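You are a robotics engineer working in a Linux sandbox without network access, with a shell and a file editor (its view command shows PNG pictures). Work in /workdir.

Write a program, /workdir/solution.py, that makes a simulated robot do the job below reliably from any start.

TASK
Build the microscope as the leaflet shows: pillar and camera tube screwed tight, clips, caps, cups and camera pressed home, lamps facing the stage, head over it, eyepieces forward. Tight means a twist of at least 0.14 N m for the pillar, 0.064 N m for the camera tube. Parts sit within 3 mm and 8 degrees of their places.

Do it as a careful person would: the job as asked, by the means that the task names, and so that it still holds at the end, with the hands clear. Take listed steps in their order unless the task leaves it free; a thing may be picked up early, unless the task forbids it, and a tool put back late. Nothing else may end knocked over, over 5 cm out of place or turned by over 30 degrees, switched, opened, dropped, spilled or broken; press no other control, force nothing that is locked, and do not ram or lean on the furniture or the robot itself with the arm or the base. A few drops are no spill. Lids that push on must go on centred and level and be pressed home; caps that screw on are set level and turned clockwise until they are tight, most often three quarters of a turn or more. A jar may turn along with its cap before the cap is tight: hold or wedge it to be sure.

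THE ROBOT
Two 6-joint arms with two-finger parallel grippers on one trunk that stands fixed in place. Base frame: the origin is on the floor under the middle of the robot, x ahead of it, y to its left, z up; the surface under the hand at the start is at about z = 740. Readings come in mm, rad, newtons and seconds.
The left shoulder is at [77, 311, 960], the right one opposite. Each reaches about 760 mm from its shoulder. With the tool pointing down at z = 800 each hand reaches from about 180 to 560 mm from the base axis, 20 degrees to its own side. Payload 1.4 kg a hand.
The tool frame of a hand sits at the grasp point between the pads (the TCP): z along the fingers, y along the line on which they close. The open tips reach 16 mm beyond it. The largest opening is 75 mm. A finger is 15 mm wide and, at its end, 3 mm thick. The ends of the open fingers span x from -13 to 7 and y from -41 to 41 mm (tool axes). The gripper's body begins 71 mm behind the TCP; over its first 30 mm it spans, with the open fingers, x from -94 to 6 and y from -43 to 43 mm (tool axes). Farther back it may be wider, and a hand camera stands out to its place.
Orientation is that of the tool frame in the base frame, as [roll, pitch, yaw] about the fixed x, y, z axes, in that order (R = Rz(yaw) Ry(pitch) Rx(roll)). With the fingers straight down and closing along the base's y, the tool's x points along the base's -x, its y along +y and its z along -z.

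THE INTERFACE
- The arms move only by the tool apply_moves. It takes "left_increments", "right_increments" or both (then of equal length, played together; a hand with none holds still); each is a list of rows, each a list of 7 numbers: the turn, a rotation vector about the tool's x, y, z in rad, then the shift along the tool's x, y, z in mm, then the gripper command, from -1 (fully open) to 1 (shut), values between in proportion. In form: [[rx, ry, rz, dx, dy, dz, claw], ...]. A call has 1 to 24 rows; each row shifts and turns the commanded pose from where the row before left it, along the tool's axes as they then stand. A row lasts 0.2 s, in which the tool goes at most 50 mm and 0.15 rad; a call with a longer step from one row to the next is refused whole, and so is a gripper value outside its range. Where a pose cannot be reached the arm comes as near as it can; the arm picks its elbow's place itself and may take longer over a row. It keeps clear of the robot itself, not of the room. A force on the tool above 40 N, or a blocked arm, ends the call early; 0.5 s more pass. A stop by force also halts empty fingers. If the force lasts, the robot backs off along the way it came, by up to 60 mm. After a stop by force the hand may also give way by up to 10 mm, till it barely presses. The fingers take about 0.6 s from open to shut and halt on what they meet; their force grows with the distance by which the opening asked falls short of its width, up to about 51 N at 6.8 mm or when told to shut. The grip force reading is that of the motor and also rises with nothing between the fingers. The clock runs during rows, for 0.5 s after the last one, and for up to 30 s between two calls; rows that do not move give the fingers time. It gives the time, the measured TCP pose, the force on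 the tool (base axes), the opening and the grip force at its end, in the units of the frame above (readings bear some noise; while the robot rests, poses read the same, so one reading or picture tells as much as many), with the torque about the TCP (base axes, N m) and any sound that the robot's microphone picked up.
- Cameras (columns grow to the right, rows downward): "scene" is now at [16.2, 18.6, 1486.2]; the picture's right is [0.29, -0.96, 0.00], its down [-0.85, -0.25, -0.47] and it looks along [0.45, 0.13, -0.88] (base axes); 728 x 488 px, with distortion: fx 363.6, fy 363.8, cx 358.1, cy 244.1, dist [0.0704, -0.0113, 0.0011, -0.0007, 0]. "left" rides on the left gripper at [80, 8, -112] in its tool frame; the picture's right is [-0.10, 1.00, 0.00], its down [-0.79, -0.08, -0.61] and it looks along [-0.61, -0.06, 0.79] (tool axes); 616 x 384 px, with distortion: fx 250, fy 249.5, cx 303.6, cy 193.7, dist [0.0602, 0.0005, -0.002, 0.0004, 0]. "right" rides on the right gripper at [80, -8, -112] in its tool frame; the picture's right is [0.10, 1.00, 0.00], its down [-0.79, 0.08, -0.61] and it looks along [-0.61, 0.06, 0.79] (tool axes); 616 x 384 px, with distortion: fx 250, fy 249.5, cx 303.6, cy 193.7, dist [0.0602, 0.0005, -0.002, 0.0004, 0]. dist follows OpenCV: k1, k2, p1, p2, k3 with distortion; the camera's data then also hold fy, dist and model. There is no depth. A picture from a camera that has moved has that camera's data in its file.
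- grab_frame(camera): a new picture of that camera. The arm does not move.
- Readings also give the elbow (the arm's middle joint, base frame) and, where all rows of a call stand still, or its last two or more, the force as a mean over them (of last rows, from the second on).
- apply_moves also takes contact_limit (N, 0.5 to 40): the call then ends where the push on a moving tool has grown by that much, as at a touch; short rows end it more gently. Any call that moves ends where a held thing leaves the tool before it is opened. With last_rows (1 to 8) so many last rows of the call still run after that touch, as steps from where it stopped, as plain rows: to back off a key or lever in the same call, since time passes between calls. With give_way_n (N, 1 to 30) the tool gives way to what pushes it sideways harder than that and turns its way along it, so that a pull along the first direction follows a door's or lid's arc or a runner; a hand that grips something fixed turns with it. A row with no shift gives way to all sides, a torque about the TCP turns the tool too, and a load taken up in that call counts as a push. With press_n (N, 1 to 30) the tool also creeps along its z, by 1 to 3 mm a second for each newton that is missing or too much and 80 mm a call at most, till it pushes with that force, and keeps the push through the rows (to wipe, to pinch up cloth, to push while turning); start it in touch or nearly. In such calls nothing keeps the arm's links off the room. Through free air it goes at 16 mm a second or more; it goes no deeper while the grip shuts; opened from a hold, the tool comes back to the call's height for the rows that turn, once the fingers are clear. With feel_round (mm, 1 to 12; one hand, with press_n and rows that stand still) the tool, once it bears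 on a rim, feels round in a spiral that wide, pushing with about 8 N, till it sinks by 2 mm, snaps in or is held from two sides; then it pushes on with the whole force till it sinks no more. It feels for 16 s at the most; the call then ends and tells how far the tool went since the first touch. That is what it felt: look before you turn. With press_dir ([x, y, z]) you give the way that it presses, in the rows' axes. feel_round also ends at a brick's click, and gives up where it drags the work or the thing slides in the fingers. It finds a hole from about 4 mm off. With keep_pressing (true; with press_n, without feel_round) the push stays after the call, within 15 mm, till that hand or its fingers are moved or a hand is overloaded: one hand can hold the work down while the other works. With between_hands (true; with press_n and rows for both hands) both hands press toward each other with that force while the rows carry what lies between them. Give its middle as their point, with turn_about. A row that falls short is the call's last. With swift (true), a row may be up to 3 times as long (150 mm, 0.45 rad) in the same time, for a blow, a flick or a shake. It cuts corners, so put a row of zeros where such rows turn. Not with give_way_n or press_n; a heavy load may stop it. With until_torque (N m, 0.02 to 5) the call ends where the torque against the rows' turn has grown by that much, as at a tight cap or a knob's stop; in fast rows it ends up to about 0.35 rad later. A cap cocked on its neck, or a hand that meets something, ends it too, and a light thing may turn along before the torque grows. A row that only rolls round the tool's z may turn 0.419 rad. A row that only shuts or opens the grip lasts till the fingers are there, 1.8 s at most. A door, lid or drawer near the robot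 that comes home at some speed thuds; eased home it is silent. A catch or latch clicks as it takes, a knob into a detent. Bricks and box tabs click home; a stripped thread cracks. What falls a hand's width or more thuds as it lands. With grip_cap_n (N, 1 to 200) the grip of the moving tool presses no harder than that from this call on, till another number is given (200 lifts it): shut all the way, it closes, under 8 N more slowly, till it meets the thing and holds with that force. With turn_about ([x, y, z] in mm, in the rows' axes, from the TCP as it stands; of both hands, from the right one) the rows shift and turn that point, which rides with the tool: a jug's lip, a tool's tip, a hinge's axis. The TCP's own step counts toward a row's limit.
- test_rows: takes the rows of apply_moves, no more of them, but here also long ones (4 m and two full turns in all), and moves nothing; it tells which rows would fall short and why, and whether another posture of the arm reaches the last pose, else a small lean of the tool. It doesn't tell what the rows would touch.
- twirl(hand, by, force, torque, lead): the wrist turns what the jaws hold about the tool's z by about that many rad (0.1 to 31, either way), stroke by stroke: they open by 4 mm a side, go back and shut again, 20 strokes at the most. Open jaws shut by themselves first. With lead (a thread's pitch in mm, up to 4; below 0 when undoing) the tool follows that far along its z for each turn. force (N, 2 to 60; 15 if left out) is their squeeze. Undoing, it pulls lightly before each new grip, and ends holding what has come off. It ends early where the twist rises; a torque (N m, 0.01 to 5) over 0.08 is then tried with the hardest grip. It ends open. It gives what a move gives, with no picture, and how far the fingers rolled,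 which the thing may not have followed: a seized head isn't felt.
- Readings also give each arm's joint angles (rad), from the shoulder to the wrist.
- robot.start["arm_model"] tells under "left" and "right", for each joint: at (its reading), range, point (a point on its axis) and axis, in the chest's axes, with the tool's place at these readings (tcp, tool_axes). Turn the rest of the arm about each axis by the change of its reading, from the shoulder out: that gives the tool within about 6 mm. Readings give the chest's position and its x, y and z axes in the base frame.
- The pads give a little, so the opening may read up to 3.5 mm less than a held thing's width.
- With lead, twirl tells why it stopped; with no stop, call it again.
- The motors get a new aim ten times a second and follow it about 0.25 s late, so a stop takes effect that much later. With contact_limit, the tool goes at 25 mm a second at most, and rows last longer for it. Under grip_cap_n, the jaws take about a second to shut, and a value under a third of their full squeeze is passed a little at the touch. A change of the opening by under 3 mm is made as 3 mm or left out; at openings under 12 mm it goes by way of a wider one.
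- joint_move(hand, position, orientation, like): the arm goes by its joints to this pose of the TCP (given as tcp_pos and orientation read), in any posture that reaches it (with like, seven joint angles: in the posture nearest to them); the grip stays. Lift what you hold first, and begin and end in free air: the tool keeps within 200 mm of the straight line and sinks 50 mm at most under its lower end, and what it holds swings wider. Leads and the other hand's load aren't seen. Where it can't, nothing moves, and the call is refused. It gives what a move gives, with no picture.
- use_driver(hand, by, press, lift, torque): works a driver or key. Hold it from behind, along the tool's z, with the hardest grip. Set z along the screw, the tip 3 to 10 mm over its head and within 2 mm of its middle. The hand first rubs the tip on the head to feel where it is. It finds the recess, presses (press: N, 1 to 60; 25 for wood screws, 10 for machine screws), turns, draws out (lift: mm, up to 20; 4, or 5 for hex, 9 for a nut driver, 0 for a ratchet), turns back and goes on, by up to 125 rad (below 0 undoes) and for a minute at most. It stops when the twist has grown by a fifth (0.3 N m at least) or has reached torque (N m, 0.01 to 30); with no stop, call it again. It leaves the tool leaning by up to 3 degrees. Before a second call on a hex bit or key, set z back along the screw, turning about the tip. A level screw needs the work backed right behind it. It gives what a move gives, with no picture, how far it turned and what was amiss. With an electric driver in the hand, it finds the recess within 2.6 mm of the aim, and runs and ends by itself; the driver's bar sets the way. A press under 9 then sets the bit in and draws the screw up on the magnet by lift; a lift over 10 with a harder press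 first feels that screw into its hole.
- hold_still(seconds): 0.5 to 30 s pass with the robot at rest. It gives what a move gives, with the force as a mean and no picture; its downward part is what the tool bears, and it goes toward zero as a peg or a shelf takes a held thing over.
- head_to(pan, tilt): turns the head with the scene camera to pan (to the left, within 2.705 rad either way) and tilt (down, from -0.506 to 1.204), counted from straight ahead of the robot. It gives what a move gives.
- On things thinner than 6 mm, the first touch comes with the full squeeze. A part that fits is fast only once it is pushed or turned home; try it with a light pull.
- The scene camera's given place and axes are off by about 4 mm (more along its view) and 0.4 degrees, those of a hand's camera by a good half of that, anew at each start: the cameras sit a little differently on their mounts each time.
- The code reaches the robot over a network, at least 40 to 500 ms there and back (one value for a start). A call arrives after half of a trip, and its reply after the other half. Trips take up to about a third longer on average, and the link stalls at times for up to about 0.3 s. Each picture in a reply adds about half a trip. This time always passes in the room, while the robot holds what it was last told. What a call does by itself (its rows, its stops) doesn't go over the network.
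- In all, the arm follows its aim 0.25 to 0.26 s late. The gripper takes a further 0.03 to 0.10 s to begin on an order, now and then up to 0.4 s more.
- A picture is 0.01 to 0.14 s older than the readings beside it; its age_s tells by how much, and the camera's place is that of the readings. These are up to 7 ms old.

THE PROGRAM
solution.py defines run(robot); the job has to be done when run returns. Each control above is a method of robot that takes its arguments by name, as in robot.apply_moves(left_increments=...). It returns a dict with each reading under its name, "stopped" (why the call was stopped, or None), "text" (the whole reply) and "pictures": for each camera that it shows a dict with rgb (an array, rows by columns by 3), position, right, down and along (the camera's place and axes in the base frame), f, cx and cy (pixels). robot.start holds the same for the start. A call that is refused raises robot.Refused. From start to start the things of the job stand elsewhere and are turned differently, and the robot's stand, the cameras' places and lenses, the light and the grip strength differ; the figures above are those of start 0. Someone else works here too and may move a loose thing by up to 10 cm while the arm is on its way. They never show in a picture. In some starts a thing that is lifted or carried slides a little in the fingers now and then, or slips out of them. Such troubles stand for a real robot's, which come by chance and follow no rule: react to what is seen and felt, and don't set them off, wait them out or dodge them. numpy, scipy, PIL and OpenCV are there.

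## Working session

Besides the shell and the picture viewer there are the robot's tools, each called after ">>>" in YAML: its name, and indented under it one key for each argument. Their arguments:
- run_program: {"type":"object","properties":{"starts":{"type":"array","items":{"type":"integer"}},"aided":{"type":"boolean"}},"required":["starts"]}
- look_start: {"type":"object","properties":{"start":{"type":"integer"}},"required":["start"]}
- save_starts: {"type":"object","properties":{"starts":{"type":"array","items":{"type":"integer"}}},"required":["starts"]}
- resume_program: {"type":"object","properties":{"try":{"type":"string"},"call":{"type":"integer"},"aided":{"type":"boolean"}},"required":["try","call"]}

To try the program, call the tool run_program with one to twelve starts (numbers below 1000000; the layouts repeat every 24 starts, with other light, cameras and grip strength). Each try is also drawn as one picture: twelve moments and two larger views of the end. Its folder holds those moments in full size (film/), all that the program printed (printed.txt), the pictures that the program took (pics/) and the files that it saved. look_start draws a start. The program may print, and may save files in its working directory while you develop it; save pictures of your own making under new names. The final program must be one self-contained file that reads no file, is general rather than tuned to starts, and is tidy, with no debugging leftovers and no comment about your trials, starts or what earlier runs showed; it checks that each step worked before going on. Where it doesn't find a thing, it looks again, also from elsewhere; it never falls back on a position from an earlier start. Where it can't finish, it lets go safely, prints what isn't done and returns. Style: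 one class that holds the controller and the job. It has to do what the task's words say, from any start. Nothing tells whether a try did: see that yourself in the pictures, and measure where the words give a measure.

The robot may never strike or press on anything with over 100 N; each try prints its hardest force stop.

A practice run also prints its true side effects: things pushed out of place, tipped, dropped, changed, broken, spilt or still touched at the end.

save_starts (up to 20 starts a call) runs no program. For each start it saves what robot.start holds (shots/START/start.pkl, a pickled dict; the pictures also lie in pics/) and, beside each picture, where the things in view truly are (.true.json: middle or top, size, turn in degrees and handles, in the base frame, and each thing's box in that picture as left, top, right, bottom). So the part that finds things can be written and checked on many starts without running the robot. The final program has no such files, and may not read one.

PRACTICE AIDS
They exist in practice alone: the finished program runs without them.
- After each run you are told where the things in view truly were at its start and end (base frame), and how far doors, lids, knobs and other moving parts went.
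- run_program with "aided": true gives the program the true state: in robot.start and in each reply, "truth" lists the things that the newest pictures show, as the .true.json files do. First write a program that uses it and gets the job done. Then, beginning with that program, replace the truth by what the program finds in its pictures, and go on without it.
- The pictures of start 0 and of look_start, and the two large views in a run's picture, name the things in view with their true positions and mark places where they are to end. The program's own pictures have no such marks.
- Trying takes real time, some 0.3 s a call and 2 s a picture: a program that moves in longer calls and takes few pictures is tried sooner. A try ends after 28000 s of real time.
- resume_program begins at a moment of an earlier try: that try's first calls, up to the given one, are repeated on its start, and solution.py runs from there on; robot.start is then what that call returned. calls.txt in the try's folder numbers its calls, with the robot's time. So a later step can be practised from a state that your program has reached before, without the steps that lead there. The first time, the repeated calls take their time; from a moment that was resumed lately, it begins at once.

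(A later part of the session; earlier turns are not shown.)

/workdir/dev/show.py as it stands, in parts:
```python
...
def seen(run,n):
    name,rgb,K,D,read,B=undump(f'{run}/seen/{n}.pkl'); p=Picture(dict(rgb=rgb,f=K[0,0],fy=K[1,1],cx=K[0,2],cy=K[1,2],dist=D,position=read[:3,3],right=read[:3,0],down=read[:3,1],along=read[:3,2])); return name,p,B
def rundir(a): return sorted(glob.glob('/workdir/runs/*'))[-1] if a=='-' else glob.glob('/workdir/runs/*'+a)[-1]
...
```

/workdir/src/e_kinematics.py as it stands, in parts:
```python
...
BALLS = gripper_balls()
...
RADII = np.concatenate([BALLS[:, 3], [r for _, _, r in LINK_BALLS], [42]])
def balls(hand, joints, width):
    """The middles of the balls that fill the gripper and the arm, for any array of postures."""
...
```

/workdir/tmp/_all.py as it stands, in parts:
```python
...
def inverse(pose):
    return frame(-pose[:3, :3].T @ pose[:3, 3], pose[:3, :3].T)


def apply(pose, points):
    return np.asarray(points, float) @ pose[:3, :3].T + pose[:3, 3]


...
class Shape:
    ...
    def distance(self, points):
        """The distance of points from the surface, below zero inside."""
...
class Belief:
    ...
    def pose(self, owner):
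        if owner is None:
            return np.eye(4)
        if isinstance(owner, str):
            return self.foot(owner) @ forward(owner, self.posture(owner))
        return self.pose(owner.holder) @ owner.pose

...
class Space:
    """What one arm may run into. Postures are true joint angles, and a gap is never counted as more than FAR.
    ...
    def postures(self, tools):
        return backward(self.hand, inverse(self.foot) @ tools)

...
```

```bash
cd /workdir; cat src/l_seeing.py; cat dev/harness.py
```

```text
    # ------------------------------------------------------------ looking

    def shoot(self, name):
        self.view = View(self.belief, name, Picture(self.robot.grab_frame(camera=name)["pictures"][name]))

    def look(self, name, *first, slides=True):
        """Takes a picture and fits all that it shows: the base, these things, the rest. Gives each thing's share of found edges."""
        belief, held, shares = self.belief, self.belief.held(name), {}
        self.shoot(name)
        for finger in (0, 1) if name in SIDE and not held else ():
            self.fit(finger)
        squashed = [part for part in belief.of("cup") if part.holder in SIDE and belief.width[part.holder] < 30]
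        if held in first and slides and held not in squashed:
            self.check_grip(held)
        rest = sorted(belief.things, key=lambda thing: ("tray" in thing.kind, -thing.shape.radius))
        for thing in dict.fromkeys([*belief.of("base"), *first, *rest]):
            unseen = thing.kind == "leaflet" or thing in squashed or belief.pose(thing)[2, 3] < 0
            shares[thing] = None if unseen else self.fit(thing)
            if shares[thing] is not None and shares[thing] < 0.4 and self.recapture(thing, shares[thing]):
                shares[thing] = self.fit(thing)
        return shares

    def fit(self, thing, extra=None):
        return self.belief.observe(self.view.name, self.view.picture, thing, extra=extra)

    def recapture(self, thing, share):
        """Looks further afield for one of the big things when the last picture does not show it where it was."""
        belief, view, before = self.belief, self.view, thing.pose
        if thing.seat and thing.kind in ("arm", "head"):
            return self.retrace(thing, np.arange(-8, 9) * 9 * DEG)
        if thing.kind in HANDLES:
            return False
        found = self.refit(thing, [(doubt((n, n, 0), (0, 0, 0.4 * n)) + doubt(2, 0.5), 0.2 + n / 300) for n in (10, 35)], 0.55)
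        moved = np.linalg.norm(thing.pose[:3, 3] - before[:3, 3]) > 20
        if thing.kind == "base" and view.name in SIDE:
            belief.distrust(view.name)
            self.look("scene")
            self.view = view
        elif thing.kind == "base" and not found and share < 0.25:
            self.lose(thing)
        if thing.kind == "base" and (moved or thing.lost):
            raise Trouble("the base has been moved")
        return found or thing.kind == "base"

    def refit(self, thing, guesses, least):
        """Moves a thing to where the last picture shows it, if one of these guesses at how far it may have moved
        (a covariance, and by how much more of its edges have to be found) leads to a better fit."""
        still = self.fit(thing, np.zeros((6, 6)))
        for wide, gain in guesses if still else ():
            share, count, step = self.fit(thing, wide) or (0, 0, None)
            if share > max(still[0] + gain, least) and count > 0.3 * thing.shape.radius:
                self.note("MOVED", thing.kind, still[0], share, count, step)
                self.belief.loosen(thing, wide / 2, step)
                return True
        return False

    def retrace(self, part, yaws):
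        """Turns a seated part by the one of these angles at which the last picture shows it, with what it bears,
        clearly better than as it is. Tells whether there is such an angle."""
        pose, merits = part.pose, []
        for yaw in (0, *yaws):
            part.pose = about_z(pose, yaw)
            fits = [self.fit(thing, doubt(1 + 0.05 * part.shape.radius * (thing is not part), (0.3, 0.3, 4)))
                    for thing in self.belief.things if part in (thing, thing.holder)]
            found = sum(fit[1] for fit in fits if fit)
            merits.append(found / (sum(fit[1] / max(fit[0], 0.01) for fit in fits if fit) + 0.2 * part.shape.radius))
            if merits[0] > 0.6:
                break
        part.pose, best = pose, np.argmax(merits)
        self.note("retrace", part.kind, merits[0], merits[best], (0, *yaws)[best] / DEG)
        if merits[best] > max(merits[0] + 0.15, 0.5):
            self.unsettle(part, 5, yaws[best - 1])
        elif merits[0] > 0.5:
            self.unsettle(part, 4)
        return merits[best] > 0.5

    def check_grip(self, part):
        """Follows a held part if the last picture shows that it has slid or turned between the pads."""
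        belief, small = self.belief, part.shape.radius < 45
        belief.loosen(part, belief.in_grip(part, (0.2, 0.05, 0.2), 0.25))
        self.refit(part, [(belief.in_grip(part, (2 * n, 0.2, 2 * n), (0.5, 4 * n + 4 * small, 0.5)), 0.075 + 0.025 * n)
                          for n in (1, 3)], 0.55)

    def review(self, hand, *targets, wide=True):
        """Checks before a close move that the loose things still lie where they lay."""
        belief = self.belief
        for name in ("scene", hand) if wide else (hand,):
            shares = self.look(name, *targets * (name == hand))
            self.note("review", name, [shares[thing] for thing in targets])
            for thing, share in shares.items():
                close = name == hand and thing in targets
                if thing.holder is not None or thing.kind == "base" or share is None or share > (0.5 if close else 0.35):
                    continue
                if close and self.refit(thing, [(doubt((6, 6, 0.5), (2, 2, 12)), 0.2), (doubt(6, 12), 0.25)], 0.55):
                    self.fit(thing)
                elif (close and share < 0.27 and len(belief.failed) < 3) or lacks(belief, name, self.view.picture, thing):
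                    self.lose(thing)
                    if not belief.held(hand) or thing.shape.radius > 45:
                        raise Trouble(f"the {thing.kind} has been moved")
        return shares[targets[0]]

    def lose(self, thing):
        """From now on a thing has to be looked for, first where it was last."""
        thing.clues = [apply(self.belief.pose(thing), thing.shape.middle) * [1, 1, 0] + TABLE * Z]
        self.belief.place(thing, NOWHERE)

    def vantage(self, hand, targets, distance, rises=(35, 90), avoid=()):
        """Brings a hand's camera to where it sees some points from about this far, across the lines of sight to avoid.

        Gives its line of sight, or None if there is no such place."""
        belief, count, targets = self.belief, 6000, np.reshape(targets, (-1, 3))
        space, random = Space(belief, hand), self.random
        far, rise = distance * random.uniform(0.8, 1.9, count), random.uniform(*rises, count) * DEG
        sight = spin(2, random.uniform(-math.pi, math.pi, count)) @ spin(1, math.pi / 2 + rise)
        axes = sight @ spin(2, random.uniform(-math.pi, math.pi, count)) @ spin(1, random.uniform(9, 27, count) * DEG)
        eyes = targets.mean(0) - far[:, None] * sight[..., 2]
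        postures = space.postures(frames(eyes - axes @ [80, 0, -112], axes))
        merit = -np.abs(np.log(far / distance)) * 3 - 0.15 * np.linalg.norm(postures - belief.posture(hand), axis=1)
        merit -= 2 * np.maximum(1.1 - postures[:, 2], 0)
        if len(avoid):
            merit -= 2.5 * ((sight[..., 2] @ np.transpose(avoid)) ** 2).max(1)
        order = np.argsort(-merit)
        order = order[space.slack(postures[order]) > 0.12]
        if len(order):
            order = order[np.minimum(*space.clearance(postures[order], belief.width[hand], self.load(hand))) > 22]
        scene = [solid for solid in belief.scene(OTHER[hand]) if solid[0].distance(apply(inverse(solid[1]), targets)).min() > 3]
        for i in order[:60]:
            blocked = cast(scene, frame(eyes[i]), unit(targets - eyes[i]))[0] < np.linalg.norm(targets - eyes[i], axis=1) - 8
            merit[i] -= 4 * np.mean(blocked)
        for i in sorted(order[:60], key=lambda i: -merit[i])[:5]:
            if self.route(hand, postures[i]):
                self.travel(hand, postures[i])
                return sight[i, :, 2]
        return None

    def tour(self, views, spots, distance):
        """Adds a view of each hand's spots to the views, from a side that they do not yet show it from."""
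        belief = self.belief
        belief.floor = TABLE + max([0] + [thing.shape.high[2] - thing.shape.low[2] + 10 for thing in belief.things if thing.lost])
        try:
            for hand in SIDE:
                for spot in spots[hand]:
                    sights = [spot - view.picture.read[:3, 3] for view in views]
                    known = [unit(sight) for sight in sights if np.linalg.norm(sight) < 1.5 * distance]
                    if self.vantage(hand, spot, distance, (45, 90), known) is not None:
                        self.look(hand)
                        views.append(self.view)
                self.park(hand)
        finally:
            belief.floor = TABLE

    def sweep(self, views, things, *merits):
        """Places those of these things that are lost, the plainest first."""
        belief, arms = self.belief, self.belief.arms()
        for least in merits:
            lost = [thing for thing in things if thing.lost]
            for view in views if lost else ():
                view.prepare(belief)
            belief.recall(arms)
            for thing in lost:
                merit = find(belief, views, thing, least)
                self.note("find", thing.kind, least, merit, not thing.lost, thing.sure)

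    def search(self, everywhere):
        """Looks for the lost things, from afar near their last places or everywhere, then closely where it is in doubt."""
        belief, lost = self.belief, [thing for thing in self.belief.things if thing.lost]
        for hand in SIDE:
            self.park(hand)
        self.look("scene")
        views, base = [self.view], belief.of("base")[0]
        self.sweep(views, belief.of("base", "wide tray", "small tray"), 0.6)
        spots = self.shared([clue for thing in lost for clue in thing.clues[:1] * 3])
        (near, right), (_, left) = belief.mat
        for hand, edge in (("left", left - 150), ("right", right + 150)) if everywhere else ():
            middle = np.append(belief.mat.mean(0), TABLE) if base.lost else base.pose[:3, 3]
            inner = (edge + middle[1]) / 2 + 45 * SIDE[hand]
            grid = [(near + 370, inner), (near + 370, edge), (near + 110, edge), (near + 110, inner)]
            spots[hand] = [middle, middle + 30 * unit([-2, SIDE[hand], 0]), *(np.append(spot, TABLE) for spot in grid),
                           middle - 150 * X, middle]
        self.tour(views, spots, 280)
        self.look("scene")
        views[0] = self.view
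        if everywhere:
            belief.mat = find_mat(self.view.picture, belief.camera("scene", self.view.picture)[0])[0]
        self.sweep(views, lost, 1.15, 0.95, 0.75)
        doubtful = [thing for thing in lost if thing.kind in HANDLES and (thing.lost or not thing.sure or thing.kind in ("clip", "lamp"))]
        self.tour(views, self.shared([clue for thing in doubtful for clue in thing.clues[:1 + thing.lost] * 2]), 150)
        for thing in doubtful:
            belief.place(thing, NOWHERE)
        self.sweep(views, lost, 1.15, 0.95, 0.75)

    @staticmethod
    def shared(spots):
        """Shares spots out to the hands on whose side they lie."""
        return {hand: [spot for spot in spots if SIDE[hand] * spot[1] >= 0] for hand in SIDE}

    def survey(self):
        """Parks the arms and finds the mat and the leaflet."""
        belief = self.belief
        for hand in SIDE:
            self.follow(hand, [PARK])
        for _ in range(3):
            self.look("scene")
            picture = self.view.picture
            belief.mat, whole = find_mat(picture, picture.read)
            if whole:
                break
            sight = np.append(belief.mat.mean(0), TABLE) - picture.read[:3, 3]
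            self.take(self.robot.head_to(pan=math.atan2(sight[1], sight[0]), tilt=min(angle(sight, Z) - math.pi / 2, 1.2)))
        belief.place(belief.of("leaflet")[0], find_leaflet(picture, picture.read, belief.mat))

import sys,os,glob,json,pickle,time,importlib.util,traceback
os.environ['OMP_NUM_THREADS']=os.environ['OPENBLAS_NUM_THREADS']='1'
import numpy as np, cv2
cv2.setNumThreads(1)
def load():
    src=''.join(open(f).read() for f in sorted(glob.glob('/workdir/src/[a-z]_*.py')))
    open('prog.py','w').write(src); spec=importlib.util.spec_from_file_location('prog',os.path.abspath('prog.py')); m=importlib.util.module_from_spec(spec); sys.modules['prog']=m; spec.loader.exec_module(m); return m
sys.path.insert(0,'/workdir/dev'); P=load(); np.set_printoptions(precision=1,suppress=True,linewidth=220)
class Tap:
    def __init__(s,robot): s.r=robot; s.n=0; s.start=robot.start; s.Refused=robot.Refused; s.sounds=[]; s.truth=None
    def __getattr__(s,k):
        f=getattr(s.r,k)
        def g(**kw):
            s.n+=1; r=f(**kw)
            for l in r['text'].split('\n'):
                if any(w in l.lower() for w in('sound','click','thud','crack','hear')): s.sounds.append(l); LOG.write('   SOUND %d %s %s\n'%(s.n,l,r.get('heard')))
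            if r.get('truth'): s.truth=r['truth']
            if 'reach' in r['text']: LOG.write('   REACH %d %s\n'%(s.n,[l for l in r['text'].split('\n') if 'reach' in l]))
            if r.get('stopped'): LOG.write('   STOP %d %s\n'%(s.n,r['stopped']))
            return r
        return g
LOG=open('log.txt','w',buffering=1); JL=open('joints.txt','w',buffering=1); os.makedirs('seen',exist_ok=True)
def fmt(w):
    if isinstance(w,np.ndarray) and w.shape==(6,): return '[%.1f %.1f %.1f|%.1f %.1f %.1f]'%(*w[:3],*np.degrees(w[3:]))
    if isinstance(w,(float,np.floating)): return '%.2f'%w
    if isinstance(w,(list,tuple)): return '('+' '.join(map(fmt,w))+')'
    return str(w)
SH={id(v):k for k,v in P.SHAPES.items()}
def dump(obj,f):
    p=pickle.Pickler(open(f,'wb')); p.persistent_id=lambda o:SH.get(id(o)) if isinstance(o,P.Shape) else None; p.dump(obj)
def undump(f):
    u=pickle.Unpickler(open(f,'rb')); u.persistent_load=lambda k:P.SHAPES[k]; return u.load()
class Dev(P.Builder):
    def note(s,*w): LOG.write('%d '%s.robot.n+' '.join(map(fmt,w))+s.err+'\n'); s.err=''
    err=''
    def spy(s,hand):
        if not AIDED: return ''
        if not s.robot.truth: s.robot.grab_frame(camera=hand)
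        return [(x['name'][-6:],x['centre'][2],x['yaw']) for x in s.things() if x['name'] in('pillar','camera tube','microscope head','focus arm') and x['centre'][2]>840]
    def things(s): T=s.robot.truth or []; return T['things'] if isinstance(T,dict) else T
    def look(s,name,*a,**k):
        s.robot.truth=None; r=super().look(name,*a,**k); p=s.view.picture
        if a and s.robot.truth: s.against(a[-1] if a[-1].holder is not None or a[0].holder is None else a[0])
        dump((name,p.rgb,p.lens,p.distortion,p.read,s.belief),'seen/%d.pkl'%s.robot.n)
        if AIDED: TRUTH[s.robot.n]=s.things()
        return r
    def miss(s,t,T):
        B=s.belief; m=P.apply(B.pose(t),t.shape.middle); c=[x for x in T if NAMES.get(x['name'])==t.kind]
        if not c: return None
        x=min(c,key=lambda x:np.linalg.norm(m-x['centre'])); return m-x['centre'],x
    def against(s,t):
        B=s.belief; T=s.things(); e,b=s.miss(t,T),s.miss(t.seat.parent if t.seat else B.things[1],T)
        if e: s.err=' ~%s t%.0f/%s y%s z%s'%((e[0]-(b[0] if b else 0)).round(1),P.angle(B.pose(t)[:3,2],P.Z)/P.DEG,e[1]['tilt'],e[1]['yaw'],e[1]['centre'][2])
    def search(s,everywhere):
        s.note('SEARCH',everywhere,[t.kind for t in s.belief.things if t.lost]); n=s.robot.n; lost=[t for t in s.belief.things if t.lost]; super().search(everywhere); P.TRACE.clear()
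        T=[x for k,v in TRUTH.items() if k>n for x in v]; b=s.miss(s.belief.things[1],T); out=[]
        for t in lost:
            e=None if t.lost else s.miss(t,T)
            if t.lost or (e and np.linalg.norm(e[0]-(b[0] if b else 0))>7): out.append(t.kind+(' LOST' if t.lost else str(e[0].round())))
        import resource; s.note('SEARCHED',out,'MB',resource.getrusage(0).ru_maxrss//1024); s.save('search')
    def play(s,hand,aims,**k):
        try: super().play(hand,aims,**k)
        finally:
            r=s.belief.read[hand]; JL.write('%d %s lag %s fr %s tcp %s w %.1f f %s\n'%(s.robot.n,hand[0],((P.backward(hand,s.aim[hand])-r-s.lead(hand,r))*1e3).round(),(s.friction(hand,r)*1e3).round(),s.belief.pose(hand)[:3,3],s.belief.width[hand],np.array(s.reply[hand+'_wrist_force'])))
        if time.time()>T0+s.limit*60 or os.path.getsize('/workdir/tmp/crashes')>=s.crashes: raise SystemExit
    limit=999; crashes=7
    def save(s,tag):
        dump((s.robot.n,{k:v for k,v in s.__dict__.items() if k not in('robot','view','reply','setbacks')}),'state_%d.pkl'%s.robot.n); pickle.dump(TRUTH,open('truth.pkl','wb'))
        s.note('== SAVED',tag,'clock %.0f cpu %.0f real %.0f'%(s.reply['clock'],time.process_time(),time.time()-T0))
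    def restore(s,f):
        s.robot.n,d=undump(f); s.__dict__.update(d); s.drift={h:20 for h in P.SIDE}; s.take(s.robot.start)
    def achieve(s,seat):
        if seat.kind in s.skip and seat.part is None: return None
        n=s.robot.n
        try: why=super().achieve(seat)
        except Exception:
            LOG.write('CRASH '+traceback.format_exc()); why='crash'; open('/workdir/tmp/crashes','a').write('x')
            try: s.recover()
            except Exception: LOG.write('CRASH '+traceback.format_exc())
        if s.robot.n>n or why: s.note('== FAILED' if why else '== DONE',seat.kind,why or ''); s.save(seat.kind)
        return why if seat.kind in('pillar','sleeve','arm','head') and seat.part is None else None
    skip=()
TRUTH={}; T0=time.time(); AIDED=False
NAMES={'microscope base':'base','blue filter':'filter','stage plate':'plate','spot lamp':'lamp','spacer sleeve':'sleeve','focus arm':'arm','microscope head':'head','eyepiece':'eyepiece','stage clip':'clip','pillar':'pillar','pillar cap':'cap','camera tube':'tube','microscope camera':'camera','eye cup':'cup'}
```

```bash
cd /workdir; cat dev/story.py; cat dev/brief.py; python dev/story.py 035 5 20 21 2>&1 | cut -c1-1500
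```

```text
"story.py RUN : per start, the steps with their calls and troubles"
import sys,glob,re
for run in sorted(glob.glob('/workdir/runs/%s_start*'%sys.argv[1]),key=lambda r:int(r.split('start')[-1])):
    if len(sys.argv)>2 and run.split('start')[-1] not in sys.argv[2:]: continue
    out=[]; last=0; tr=[]
    for l in open(run+'/log.txt'):
        w=l.split()
        if 'TROUBLE' in l:
            t=re.sub(r'~.*','',l.split('TROUBLE',1)[1]).strip().replace('the ','').replace('in recovery','R:').replace('; commanded pose is now measured one','')[:70]
            if tr and tr[-1][1]==t: tr[-1][2]+=1
            else: tr.append([w[0],t,1])
        elif 'SOUND' in l and ('thud' in l or 'crack' in l or 'pop' in l): tr.append([w[1],l.split('heard:')[1].split()[0].upper(),1])
        elif w[1:2]==['SEARCHED'] and '()' not in l: tr.append([w[0],l.split('SEARCHED')[1].split('MB')[0].strip(),1])
        elif w[1:3] in(['==','DONE'],['==','FAILED']):
            n=int(w[0]); out.append('%s%s:%d'%('FAILED ' if w[2]=='FAILED' else '',w[3][:4],n-last)+(' {'+'; '.join('%s %s%s'%(a,b,' x%d'%c if c>1 else '') for a,b,c in tr)+'}' if tr else '')); last=n; tr=[]
    print(run.split('/')[-1],' '.join(out),tr or '')
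"brief.py RUN from to [regex of lines to drop]: log with pecks folded"
import sys,re,glob
run=glob.glob('/workdir/runs/*'+sys.argv[1])[-1]; a,b=int(sys.argv[2]),int(sys.argv[3]); drop=sys.argv[4] if len(sys.argv)>4 else 'review scene|held |SAVED|find |push |lowered|SOUND|stamped|STOP|SEARCH '
out=[];pk=0;last=None
for l in open(run+'/log.txt'):
    w=l.split()
    if not w: continue
    n=w[0] if w[0].isdigit() else (w[1] if len(w)>1 and w[1].isdigit() else None)
    if n is None or not a<=int(n)<=b or re.search(drop,l): continue
    l=re.sub(r'\s+',' ',l.strip()).replace('[ ','[').replace(' ]',']').replace('stopped in ','').replace('; the commanded pose is now the measured one','').replace('the force on the tool passed its limit at','F').replace('(the readings are from after the stop)','')
    if ' poised ' in l or ' dipped ' in l:
        if 'P' in sys.argv[5:]: print(l[:150]); continue
        pk+=' poised ' in l; continue
    if pk: print('  (%d pecks)'%pk); pk=0
    k=l.split(' ',1)[1]
    if k!=last: print(l[:150])
    last=k
035_start5 filt:128 plat:49 clip:282 {197 clip is not in grip x2; 432 POP; 455 POP} clip:133 {505 something is in way at clip; 543 POP; 562 POP} lamp:38 lamp:142 {696 right arm finds no free way x2; 719 left arm finds no free way x3} pill:152 slee:36 arm:46 cap:44 head:99 {1074 right arm cannot reach; 1096 R: head has been moved} tube:168 head:88 {1333 something is in way at head x4} FAILED arm:3 {1405 no hand can turn arm x8} came:49 eyep:46 eyep:40 cup:43 cup:40 FAILED arm:14 {1638 no hand can turn arm x8} FAILED lamp:0 {1640 no hand can turn lamp x8} lamp:21 
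035_start20 filt:156 plat:214 {255 plate does not lie flat in its recess x4} clip:98 {464 POP} clip:138 {577 POP; 602 POP} lamp:61 lamp:117 pill:149 slee:37 arm:79 {1031 arm sticks on its way in} cap:48 head:44 tube:147 head:38 arm:16 FAILED clip:2 {1342 no hand can turn clip x8} came:39 eyep:37 eyep:42 cup:46 cup:47 FAILED arm:14 {1568 no hand can turn arm x8} lamp:19 lamp:20 FAILED clip:2 {1608 no hand can turn clip x8} 
035_start21 filt:137 plat:80 clip:86 {300 POP} FAILED clip:261 {421 clip has not snapped in x8} lamp:70 lamp:56 pill:211 slee:40 arm:82 cap:41 head:39 tube:157 head:19 FAILED arm:3 {1279 no hand can turn arm x8} FAILED clip:0 {1282 no hand can press clip home x8} came:40 eyep:42 eyep:42 cup:52 cup:43 head:31 FAILED arm:3 {1532 no hand can turn arm x8} lamp:20 lamp:21 FAILED clip:3 {1576 no hand can press clip home x8} 
```

```bash
cd /workdir/dev; python brief.py 035_start20 415 620 'review scene|held |SAVED|find |lowered|STOP|SEARCH |review |watch|poised|dipped' | head -90
```

```text
415 grasp clip [-0.2 -0.9 -2.3|-0.5 0.3 0.1] 9.50 10.80
417 MOVED clip 0.56 0.77 42.61 [-1.3 2.1 1.3|1.0 -0.0 0.9]
436 push 3 [-0.3 -1. 1.1] [0.5 0.9 2.4]
442 push 6.00 [0.6 1.4 2.1] [-1.5 -1.5 8.]
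443 push 9.00 [0.1 0.7 1.2] [-1.6 -1.9 9.1]
444 push 12.00 [-2. 1.6 1.9] [-3.6 -2.4 9.2]
445 push 15.00 [-2.1 1.6 2.] [0. -1.5 8.2]
SOUND 446 heard: snap snap
446 push 18.00 [-2.3 0.5 0.4] [-4.3 -2. 9.6]
447 push 4 [0.2 -0.7 -2.2] [-3.3 -2.8 2.5]
450 retrace clip 0.55 0.65 9.00 ~[-0. 0.8 -0.4] t0/0 y-100.0 z765.0
450 confirm clip 0.60 [0.4 0.5 0.] tilt 0.65 yaw -29.27
450 stroke clip left 29.27 29.27 15.63 [0. -0. 9.5]
463 grasp clip [-0.3 0.2 0.1|-0.0 0.7 0.0] 9.40 10.80
SOUND 464 heard: pop pop
464 swivel 28.36 28.12 0.04
SOUND 466 heard: snap snap
468 confirm clip 0.60 [-0. 0.5 -0.1] tilt 0.64 yaw 1.59 ~[0.3 0.2 0.5] t1/0 y-72.0 z764.0
468 == DONE clip
468 plan clip 8.86 ((left 22.63) (right 59.99))
481 STRAINED (-0.00 24.00 0.00 -65.00 -1.00 0.00)
483 grasp clip [2.5 -0.8 -0.7|-0.3 -0.3 -0.1] 9.50 10.80
492 down [-1.4 0.7 0.1|0.5 0.1 0.0]
495 plan clip 4.97 ((right 59.99))
515 grasp clip [-0.1 -1.1 -2.0|-0.4 0.5 -0.3] 9.50 10.80
517 MOVED clip 0.52 0.79 43.04 [-1.9 1.8 0.9|1.0 -0.2 2.2]
539 push 3 [-1.8 1.7 8.9] [-0.5 -1. 5.1]
540 push 1 [-0.5 0.9 7.5] [-2.4 0.2 0.7]
549 push 3 [1. -0.3 2.7] [1.7 0.6 2.4]
554 push 6.00 [0.2 -0.8 0.2] [0.1 -0.9 7.]
555 push 9.00 [-1.5 0.4 0.2] [-2. -1.3 11.1]
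556 push 12.00 [-1.5 0.6 0.8] [-2.8 -1.8 10.6]
SOUND 557 heard: snap snap
557 push 15.00 [-0.9 0.5 0.1] [-2. -1.2 8.8]
558 push 4 [0.2 -1.2 -2.2] [-2.2 -1.5 1.7]
562 retrace clip 0.44 0.68 -54.00 ~[-0.7 0.5 -1.] t1/0 y-105.0 z765.0
562 confirm clip 0.49 [0.4 -0.1 -0.6] tilt 1.67 yaw -84.34
562 stroke clip right 84.34 84.34 23.63 [0. -0. 9.5]
576 grasp clip [0.4 0.4 0.3|-0.6 -0.0 -0.1] 9.50 10.80
SOUND 577 heard: pop pop
577 swivel 84.34 84.43 0.02
SOUND 579 heard: snap snap
581 retrace clip 0.25 0.38 54.00 ~[-9.6 9.9 -1.1] t2/0 y-23.0 z765.0
581 confirm clip 0.26 [0.4 -0.1 -0.6] tilt 1.67 yaw 0.09
584 retrace clip 0.33 0.54 27.00 ~[-9.6 9.9 -1.1] t2/0 y-23.0 z765.0
584 confirm clip 0.58 [0.4 -0.2 -0.4] tilt 1.34 yaw 47.95
584 stroke clip right -47.95 -47.95 21.77 [-0. -0. 9.5]
601 grasp clip [-0.3 0.2 0.2|-0.5 0.4 0.1] 9.50 10.80
SOUND 602 heard: pop pop
602 swivel -47.95 -47.78 -0.02
SOUND 604 heard: snap snap
606 confirm clip 0.64 [0.6 -0.2 -0.3] tilt 1.64 yaw 4.34 ~[-1.1 -0.4 -0.5] t2/0 y-70.0 z765.0
606 == DONE clip
606 plan lamp 6.55 ((right 3.33) (right 37.49))
618 grasp lamp [-0.8 -0.4 0.3|0.1 0.2 0.1] 13.70 14.60
```

```bash
cd /workdir; for s in 4 5 9 10 11 14 15 19 20 21 22 23; do echo -n "$s: "; grep -E "SOUND|== DONE|== FAILED" runs/035_start$s/log.txt | sed -E 's/ +SOUND ([0-9]+) heard: ([a-z]+).*/\2\1/; s/^[0-9]+ == DONE (....?).*/|\1|/; s/^[0-9]+ == FAILED (....?).*/|!\1|/' | tr '\n' ' ' | cut -c1-520; echo; done
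```

```text
4: |filt| |plat| snap407 pop447 snap449 |clip| snap562 pop608 snap610 |clip| |!lamp| |lamp| |pill| |slee| |arm | snap1089 |cap | |head| |!tube| |head| |!lamp| |!clip| |eyep| |eyep| snap1649 |cup | snap1779 |cup | 

5: |filt| |plat| snap413 pop432 snap434 pop455 snap457 |clip| snap542 pop543 snap544 pop562 |clip| |lamp| |lamp| |pill| |slee| |arm | snap1040 |cap | |head| |tube| |head| |!arm | snap1453 |came| |eyep| |eyep| snap1582 |cup | snap1622 |cup | |!arm | |!lamp| |lamp| 

9: |filt| |plat| snap637 pop653 snap656 |clip| |!clip| |lamp| |lamp| |pill| |slee| |arm | snap1153 |cap | |head| |tube| |head| snap1436 |came| |eyep| |eyep| snap1610 |cup | snap1652 |cup | 

10: |filt| |plat| snap249 |clip| snap767 pop787 |clip| |lamp| |lamp| |pill| |slee| |arm | snap1348 |cap | |head| |tube| |head| snap1685 |came| |eyep| |eyep| snap1828 |cup | snap1871 |cup | |head| |!arm | |lamp| |lamp| 

11: |filt| |plat| snap232 pop254 snap256 pop279 snap281 |clip| snap393 pop412 |clip| |lamp| |lamp| |pill| |slee| |arm | snap906 |cap | |head| |tube| |head| |!arm | |!clip| snap1303 |came| |eyep| |eyep| snap1423 |cup | snap1471 |cup | |!arm | |lamp| |lamp| |!clip| 

14: |filt| |plat| snap301 pop302 snap303 |clip| snap387 pop407 snap409 |clip| |lamp| |lamp| |pill| |!slee| 

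15: |filt| |plat| snap277 |clip| |!clip| |lamp| |lamp| |pill| |slee| |arm | snap1333 |cap | |head| |tube| |head| |!arm | |lamp| |!clip| snap1718 |came| |eyep| |eyep| snap1850 |cup | snap1891 |cup | 

19: |filt| |plat| snap431 |clip| snap535 |clip| |lamp| |lamp| |pill| |slee| |arm | snap1024 |cap | |head| |!tube| 

20: |filt| |plat| snap446 pop464 snap466 |clip| snap557 pop577 snap579 pop602 snap604 |clip| |lamp| |lamp| |pill| |slee| |arm | snap1087 |cap | |head| |tube| |head| |arm | |!clip| snap1379 |came| |eyep| |eyep| snap1504 |cup | snap1551 |cup | |!arm | |lamp| |lamp| |!clip| 

21: |filt| |plat| snap299 pop300 snap301 |clip| snap397 |!clip| |lamp| |lamp| |pill| |slee| |arm | snap1060 |cap | |head| |tube| |head| |!arm | |!clip| snap1318 |came| |eyep| |eyep| snap1454 |cup | snap1497 |cup | |head| |!arm | |lamp| |lamp| |!clip| 

22: |filt| |plat| snap336 |clip| snap479 |clip| |lamp| |lamp| |pill| |slee| |arm | snap974 |cap | |head| |tube| |head| |arm | snap1260 |came| |eyep| |eyep| snap1419 |cup | snap1462 |cup | |head| |!arm | |lamp| 

23: |filt| |plat| snap244 pop261 |clip| snap739 pop760 |clip| |lamp| |lamp| |pill| |slee| |arm | snap1275 |cap | |head| |tube| |head| |arm | snap1654 |!came| |eyep| |eyep| snap1932 |cup | snap2033 |cup | 
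```

```bash
cd /workdir; ls runs/035_start21 | head -30 | tr '\n' ' '; cat runs/035_start21/printed.txt | tail -30 | cut -c1-600
```

```text
__pycache__ calls.txt film film.png joints.txt log.txt pics printed.txt prog.py seen solution.py state_1023.pkl state_1064.pkl state_1103.pkl state_1260.pkl state_1279.pkl state_1282.pkl state_1322.pkl state_1364.pkl state_137.pkl state_1406.pkl state_1458.pkl state_1501.pkl state_1532.pkl state_1535.pkl state_1555.pkl state_1576.pkl state_1579.pkl state_217.pkl state_303.pkl 
```

```bash
cd /workdir/dev; D='review scene|held |SAVED|find |lowered|STOP|SEARCH |watch|poised|dipped|push|SOUND'; python brief.py 035_start5 1290 1410 "$D" | head -60; grep -E "^13(2[5-9]|3[0-4]) " ../runs/035_start5/joints.txt | cut -c1-200
```

```text
1296 retrace head 0.72 0.72 0.00
1297 dragged 0.98 ~[0.4 0.6 -0.1] t1/1 y-95.0 z884.0
1297 twist (0.09 0.05) 2.88 ((us arm 862.00 -94.00) (e head 884.00 -95.00) (pillar 849.00 -96.00) (a tube 937.00 -71.00))
1306 retrace head 0.63 0.63 0.00
1307 dragged -5.13 ~[0.8 0.5 -0.2] t1/1 y-107.0 z884.0
1307 twist (0.10 0.16) 3.02 ((us arm 862.00 -96.00) (e head 884.00 -107.00) (pillar 849.00 -96.00) (a tube 937.00 -114.00))
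1314 retrace head 0.36 0.70 -50.00
1315 dragged -48.95 ~[0.2 -0.1 -0.1] t1/1 y-152.0 z884.0
1315 twist (0.18 0.16) 3.16 ((us arm 862.00 -98.00) (e head 884.00 -152.00) (pillar 849.00 -96.00) (a tube 937.00 -159.00))
1317 confirm tube 0.82 [0.1 0.1 0.4] tilt 0.12 yaw 0.00 ~[-0.4 -0.2 -0.1] t1/1 y-159.0 z937.0
1317 == DONE tube
1317 stroke head left 55.18 55.18 38.53 [0. -3. 46.]
1322 review left (0.72) ~[-0. -0.3 -0.2] t1/1 y-152.0 z884.0
1324 review left (0.59) ~[0.7 -0.4 -0.2] t1/1 y-151.0 z884.0
1328 STRAINED (-17.00 41.00 22.00 -12.00 -35.00 7.00)
1332 STRAINED (-7.00 47.00 4.00 -8.00 -26.00 0.00)
1333 TROUBLE something is in the way at the head
1336 stroke head left 54.36 54.36 30.72 [28. -50.4 72.3]
1339 retrace head 0.71 0.71 0.00
1340 review left (0.79) ~[-0. -0.2 0.] t1/1 y-146.0 z884.0
1342 retrace head 0.67 0.67 0.00
1342 review left (0.73) ~[0.4 0.9 -0.1] t1/1 y-145.0 z884.0
1345 STRAINED (-7.00 42.00 11.00 -76.00 -8.00 -3.00)
1349 STRAINED (-6.00 57.00 5.00 -49.00 -19.00 5.00)
1350 TROUBLE something is in the way at the head
1353 stroke head left 53.98 53.98 38.22 [-0. 7. 47.]
1357 retrace head 0.41 0.63 18.00
1357 review left (0.63) ~[0.3 -0.5 -0.2] t1/1 y-134.0 z884.0
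1359 retrace head 0.41 0.51 27.00
1359 retrace arm 0.24 0.62 9.00
1359 review left (0.12) ~[0.4 -0.3 -0.1] t1/1 y-126.0 z884.0
1359 STRAINED (-12.00 34.00 28.00 -9.00 -34.00 1.00)
1366 STRAINED (-9.00 44.00 15.00 19.00 -21.00 -2.00)
1367 TROUBLE something is in the way at the head
1370 stroke head left 48.34 48.34 30.47 [-0. -3. 46.]
1372 retrace head 0.44 0.70 9.00
1373 review left (0.72) ~[-0.6 0.1 0.1] t1/1 y-120.0 z884.0
1375 retrace head 0.66 0.66 0.00
1375 review left (0.70) ~[-0.4 1.1 0.] t1/1 y-117.0 z884.0
1378 STRAINED (-7.00 49.00 14.00 -7.00 -19.00 -5.00)
1385 STRAINED (-0.00 51.00 9.00 12.00 -26.00 0.00)
1386 TROUBLE something is in the way at the head
1389 stroke head left 47.55 47.55 38.51 [-0. 7. 47.]
1391 retrace head 0.31 0.65 9.00
1392 review left (0.76) ~[0.1 -0.2 0.2] t1/1 y-111.0 z884.0
1394 retrace head 0.61 0.61 0.00
1394 review left (0.63) ~[-0.4 0. 0.2] t1/1 y-109.0 z884.0
1400 grasp head [0.2 0.5 -1.2|0.0 0.3 -0.1] 55.90 56.00
1401 swivel 45.56 44.80 0.07
1405 confirm head 0.72 [0.3 0.1 0.] tilt 1.54 yaw -1.94 ~[-0.4 -0.3 0.1] t2/1 y-64.0 z884.0
1405 == DONE head
1405 TROUBLE no hand can turn the arm
1408 == FAILED arm no hand can turn the arm
1408 plan camera 3.01 ((right 59.99))
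1325 l lag [-13.  25.  26. -36. -16.   5.] fr [ 4. 15. 10.  8.  8.  7.] tcp [564.3 176.9 936.2] w 63.1 f [1.7 1.9 5. ]
1326 l lag [-15.  24.  28. -32. -22.   5.] fr [ 4. 15. 10.  8.  8.  7.] tcp [565.2 174.3 935.7] w 63.1 f [1.2 2.4 9.6]
1327 l lag [-17.  24.  33. -33. -32.   2.] fr [ 4. 15. 10.  8.  8.  7.] tcp [565.3 172.5 935.7] w 63.1 f [1.3 1.7 8.7]
1328 l lag [-17.  41.  22. -12. -35.   7.] fr [ 4. 15. 10.  8.  8.  7.] tcp [565.7 170.5 936.3] w 63.1 f [-1.5  2.4  7.2]
1329 l lag [-2.  0.  0. -0. -6.  2.] fr [ 4. 15. 10.  8.  8.  7.] tcp [565.3 169.2 936.5] w 63.1 f [-4.2  1.1 -0.4]
1330 l lag [ -3.  25.   0.  -5. -11.   2.] fr [ 4. 15. 10.  8.  8.  7.] tcp [565.6 169.8 936.5] w 63.1 f [-0.8  0.6  3.4]
1331 l lag [ -6.  34.  10. -15. -20.   0.] fr [ 4. 15. 10.  8.  8.  7.] tcp [566.  169.4 936.5] w 63.1 f [-4.9  1.1  1.9]
1332 l lag [ -7.  47.   4.  -8. -26.   0.] fr [ 4. 15. 10.  8.  8.  7.] tcp [566.1 168.3 936.1] w 63.1 f [-3.2  3.1  5.2]
1333 l lag [-4.  2. -0.  0. -4.  2.] fr [ 4. 15. 10.  8.  8.  7.] tcp [565.8 167.5 937. ] w 63.1 f [ 3.4 -0.7  1.2]
1334 l lag [  5. -26.  -2.   3.   7.   4.] fr [ 4. 15. 10.  8.  8.  7.] tcp [554.3 186.6 960.2] w 63.1 f [ 0.3 -0.6 -1.4]
```

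```bash
cd /workdir/dev; cat show.py | head -50; S=400 C=3 python show.py 035_start5 '1322:head*.6' '1324:head*.6' '1342:head*.6' >/dev/null 2>&1; echo done
```

```text
"show.py RUN call[:kind] ... -> tmp/m.png (crops round the kind, or whole)"
import sys,os,glob,pickle,importlib.util
from lib import *
import lib; sys.modules['prog']=lib
def undump(f):
    u=pickle.Unpickler(open(f,'rb')); u.persistent_load=lambda k:SHAPES[k]; return u.load()
def seen(run,n):
    name,rgb,K,D,read,B=undump(f'{run}/seen/{n}.pkl'); p=Picture(dict(rgb=rgb,f=K[0,0],fy=K[1,1],cx=K[0,2],cy=K[1,2],dist=D,position=read[:3,3],right=read[:3,0],down=read[:3,1],along=read[:3,2])); return name,p,B
def rundir(a): return sorted(glob.glob('/workdir/runs/*'))[-1] if a=='-' else glob.glob('/workdir/runs/*'+a)[-1]
if __name__=='__main__':
    run=rundir(sys.argv[1]); ims=[]; S=int(os.environ.get('S',330))
    for a in sys.argv[2:]:
        n,_,k=a.partition(':'); name,p,B=seen(run,n); C=B.camera(name,p)[0]; sc=B.scene(); raw=k.endswith('!'); k=k.rstrip('!'); z=1
        if '*' in k: k,z=k.split('*'); z=float(z)
        if k:
            ts=[t for t in B.things if t.kind==k]; c=apply(B.pose(name),np.zeros(3)) if name in SIDE else C[:3,3]; t=min(ts,key=lambda t:np.linalg.norm(B.pose(t)[:3,3]-c))
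            m=apply(inverse(C)@B.pose(t),t.shape.middle); u=p.project(m); r=z*(t.shape.radius+14)*p.lens[0,0]/m[2]; box=(u[0]-r,u[1]-r,u[0]+r,u[1]+r)
            im=overlay(p,C,sc,[] if raw else range(len(B.things)),zoom=S/2/r,box=box,flip=name!='scene')
        else: im=overlay(p,C,sc,[] if raw else range(len(B.things)),zoom=1,flip=name!='scene')
        cv2.putText(im,n,(3,14),0,0.5,(0,255,255),1); ims.append(im)
    mont(ims,'/workdir/tmp/m.png',min(len(ims),int(os.environ.get('C',4))))
done
```

View /workdir/tmp/m.png

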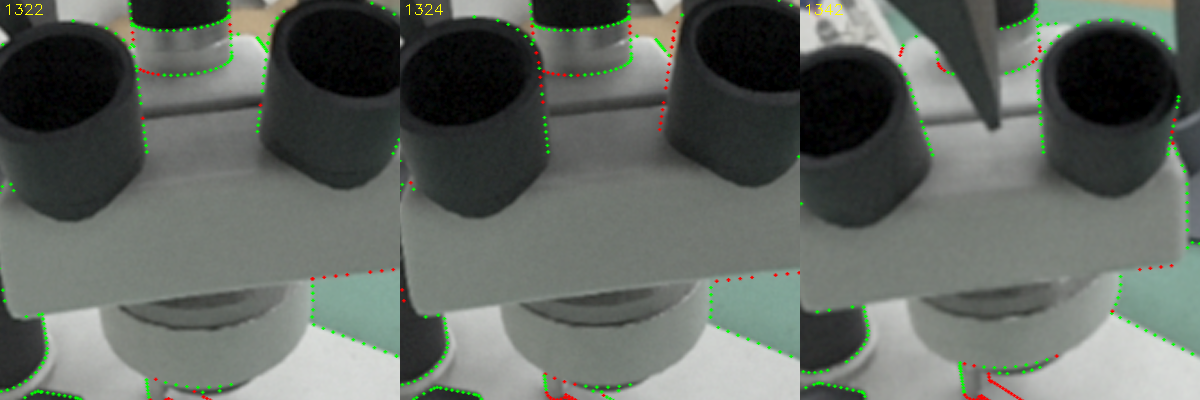

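```bash
cd /workdir/dev; grep -n "BALLS\|RADII" ../src/e_kinematics.py | head; sed -n '/^def hand_balls/,/^RADII/p' ../src/e_kinematics.py; ls ../runs/035_start5/seen | sort -n | awk '$1+0>1318 && $1+0<1345' | tr '\n' ' '; sed -n 1,40p ../src/e_kinematics.py | cut -c1-170
```

```text
117:BALLS = gripper_balls()
118:LINK_BALLS = [(1, 0.6, 42), (1, 1.0, 48), (2, 0.25, 46), (2, 0.5, 40), (2, 0.75, 38), (2, 1.0, 44), (3, 0.5, 42)]
119:RADII = np.concatenate([BALLS[:, 3], [r for _, _, r in LINK_BALLS], [42]])
125:    inside = BALLS[:, :3] + np.asarray(width, float)[..., None, None] * BALLS[:, 4:] * Y
126:    links = [points[..., j, :] * (1 - f) + points[..., j + 1, :] * f for j, f, _ in LINK_BALLS]
1321.pkl 1322.pkl 1324.pkl 1339.pkl 1340.pkl 1342.pkl # ---------------------------------------------------------------- the arms' build

SIDE = {"left": 1, "right": -1}
UPPER_ARM, FOREARM, WRIST, REACH = 264.0, np.array([-60.0, 0, 245.0]), 74.0, np.array([44.0, 0, 166.3])
JOINT_LOW = np.array([-2.5, -1.53, 0.035, -1.535, -1.535, -2.059])
JOINT_HIGH = np.array([2.5, 2.05, 3.05, 1.535, 1.535, 2.059])
MASSES = np.array([1.2, 0.9, 0.45, 0.4, 0.75])


def spin(axis, angles):
    """Rotation matrices about coordinate axis 0, 1 or 2, for any array of angles."""
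    angles = np.asarray(angles, float)
    m = np.zeros(angles.shape + (3, 3))
    i, j = (axis + 1) % 3, (axis + 2) % 3
    m[..., axis, axis] = 1
    m[..., i, i] = m[..., j, j] = np.cos(angles)
    m[..., j, i] = np.sin(angles)
    m[..., i, j] = -m[..., j, i]
    return m


def frames(places, axes):
    poses = np.zeros(np.broadcast_shapes(np.shape(places)[:-1], np.shape(axes)[:-2]) + (4, 4))
    poses[..., :3, :3], poses[..., :3, 3], poses[..., 3, 3] = axes, places, 1
    return poses


def spread(poses, points):
    """Points given in a frame, placed at each of an array of poses."""
    return points @ np.swapaxes(poses[..., :3, :3], -1, -2) + poses[..., None, :3, 3]


def shoulder(hand):
    return np.array([60.0, 300.0 * SIDE[hand], 960.0])


def skeleton(hand, joints):
    """The tool's pose, and a point on each joint's axis with that axis; for any array of postures."""
    a = np.asarray(joints, float)
    foot = spin(2, a[..., 0])
```

```bash
cd /workdir/dev; S=500 C=2 python show.py 035_start5 '1324:!' '1342:!' '1321:head*2.2!' '1338:head*2.2!' >/dev/null 2>&1; echo
```

```text
(no output)
```

View /workdir/tmp/m.png

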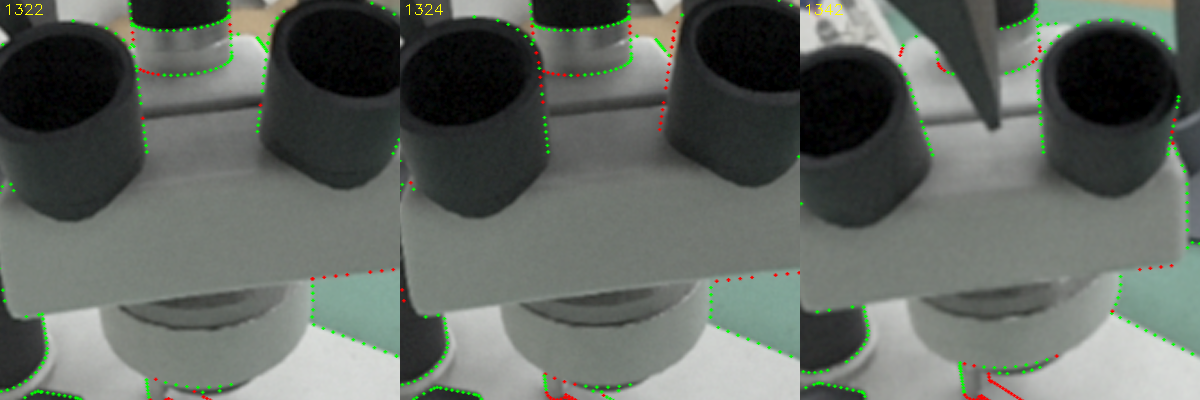

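```bash
cd /workdir/dev; sed -n 96,130p ../src/e_kinematics.py; cat > gaps.py <<'EOF'
"gaps.py RUN seenN hand x y z : nearest things to the hand's balls with the tool (axes as in seenN) at that place"
from show import *
run=rundir(sys.argv[1]); name,p,B=seen(run,sys.argv[2]); h=sys.argv[3]
T=B.pose(h).copy(); print('was',T[:3,3].round(1),'z',T[:3,2].round(2),'x',T[:3,0].round(2),'y',T[:3,1].round(2),'w',B.width[h])
if len(sys.argv)>4: T[:3,3]=[float(v) for v in sys.argv[4:7]]
S=Space(B,h); q=S.postures(T); pts=apply(S.foot,balls(h,q,B.width[h]))
for t in B.things:
    if t.lost: continue
    d=t.shape.distance(apply(inverse(B.pose(t)),pts))-RADII; i=d.argmin()
    if d[i]<25: print(t.kind,round(d[i],1),'ball',BALLS[i].round(1) if i<len(BALLS) else i-len(BALLS),'in thing',apply(inverse(B.pose(t)),pts[i]).round())
EOF
python gaps.py 035_start5 1324 left; python gaps.py 035_start5 1324 left 565.7 170.5 936.3; grep -E "^13(19|2[0-4]) " ../runs/035_start5/joints.txt | cut -c1-200
```

```text
def joint_angles(reply, hand):
    yaw, lift, _, elbow, pitch, swivel, roll = reply[hand + "_joint angles"]
    return np.array([yaw, lift, elbow, pitch, swivel - math.pi / 2, roll]) * np.where([1, 0, 0, 0, 1, 1], -SIDE[hand], 1)


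def gripper_balls():
    """Balls that fill a gripper: x, y, z in the tool's frame, radius, and the share of the opening that adds to y."""
    balls, sections = [], np.array(FINGER_SECTIONS[::-1]).T
    for z in (14.7, 11, 6.5, 1, -6, -15, -26, -40, -57):
        back, inner, outer = (np.interp(z, sections[0], values) for values in sections[1:])
        r = (outer - inner) / 2
        for x in np.linspace(back + r, 7.5 - r, int((7.5 - back - 2 * r) / (2 * r + 1.5)) + 2):
            balls += [(x, way * (inner + r), z, r, way / 2) for way in (1, -1)]
    balls += [(x, way * 23, z, 5, way / 2) for x in (-89, 3) for z in (-52, -63) for way in (1, -1)]
    balls += [(x, y, -86, 17, 0) for x in (-79, -56, -32, -9) for y in (-28, 0, 28)]
    balls += [(x, y, -72, 6, 0) for x in (-89, 1) for y in (-39, -13, 13, 39)]
    balls += [(-44, 0, -125, 38, 0), (-44, 0, -166, 44, 0), (5, 0, -122, 16, 0), (32, 0, -124, 14, 0), (58, 0, -124, 14, 0),
              (84, 0, -124, 22, 0)]
    return np.array(balls)


BALLS = gripper_balls()
LINK_BALLS = [(1, 0.6, 42), (1, 1.0, 48), (2, 0.25, 46), (2, 0.5, 40), (2, 0.75, 38), (2, 1.0, 44), (3, 0.5, 42)]
RADII = np.concatenate([BALLS[:, 3], [r for _, _, r in LINK_BALLS], [42]])


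def balls(hand, joints, width):
    """The middles of the balls that fill the gripper and the arm, for any array of postures."""
    tool, points, axes = skeleton(hand, joints)
    inside = BALLS[:, :3] + np.asarray(width, float)[..., None, None] * BALLS[:, 4:] * Y
    links = [points[..., j, :] * (1 - f) + points[..., j + 1, :] * f for j, f, _ in LINK_BALLS]
    motor = points[..., 4, :] - 42 * axes[..., 4, :]
    return np.concatenate([spread(tool, inside), np.stack(links + [motor], -2)], -2)


was [562.1 181.9 936.6] z [ 0.32 -0.54 -0.78] x [-0.37  0.69 -0.63] y [0.87 0.49 0.02] w 63.1
head 3.2 ball [ 5.9 -1.6 14.7  1.6 -0.5] in thing [ 29. -17.  64.]
tube 17.6 ball [-2.6 -1.6 14.7  1.6 -0.5] in thing [ 29. -18.   8.]
was [562.1 181.9 936.6] z [ 0.32 -0.54 -0.78] x [-0.37  0.69 -0.63] y [0.87 0.49 0.02] w 63.1
head 4.2 ball [ 5.9 -1.6 14.7  1.6 -0.5] in thing [31. -5. 64.]
tube 15.4 ball [-2.6 -1.6 14.7  1.6 -0.5] in thing [31. -6.  8.]
1319 l lag [  5.  16. -18.  14.  12.   6.] fr [ 4. 15. 10.  8.  8.  7.] tcp [555.8 187.  940.1] w 42.1 f [-5.3 -0.1 -1.8]
1320 l lag [  2.  16. -18.  15.   5.   2.] fr [ 4. 15. 10.  8.  8.  7.] tcp [556.2 187.5 940.6] w 63.1 f [-3.2  0.6 -0.1]
1323 l lag [-12.  35.   3. -26. -10.  -3.] fr [ 4. 15. 10.  8.  8.  7.] tcp [562.  181.5 936.6] w 63.1 f [-4.3  1.4  1.8]
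```

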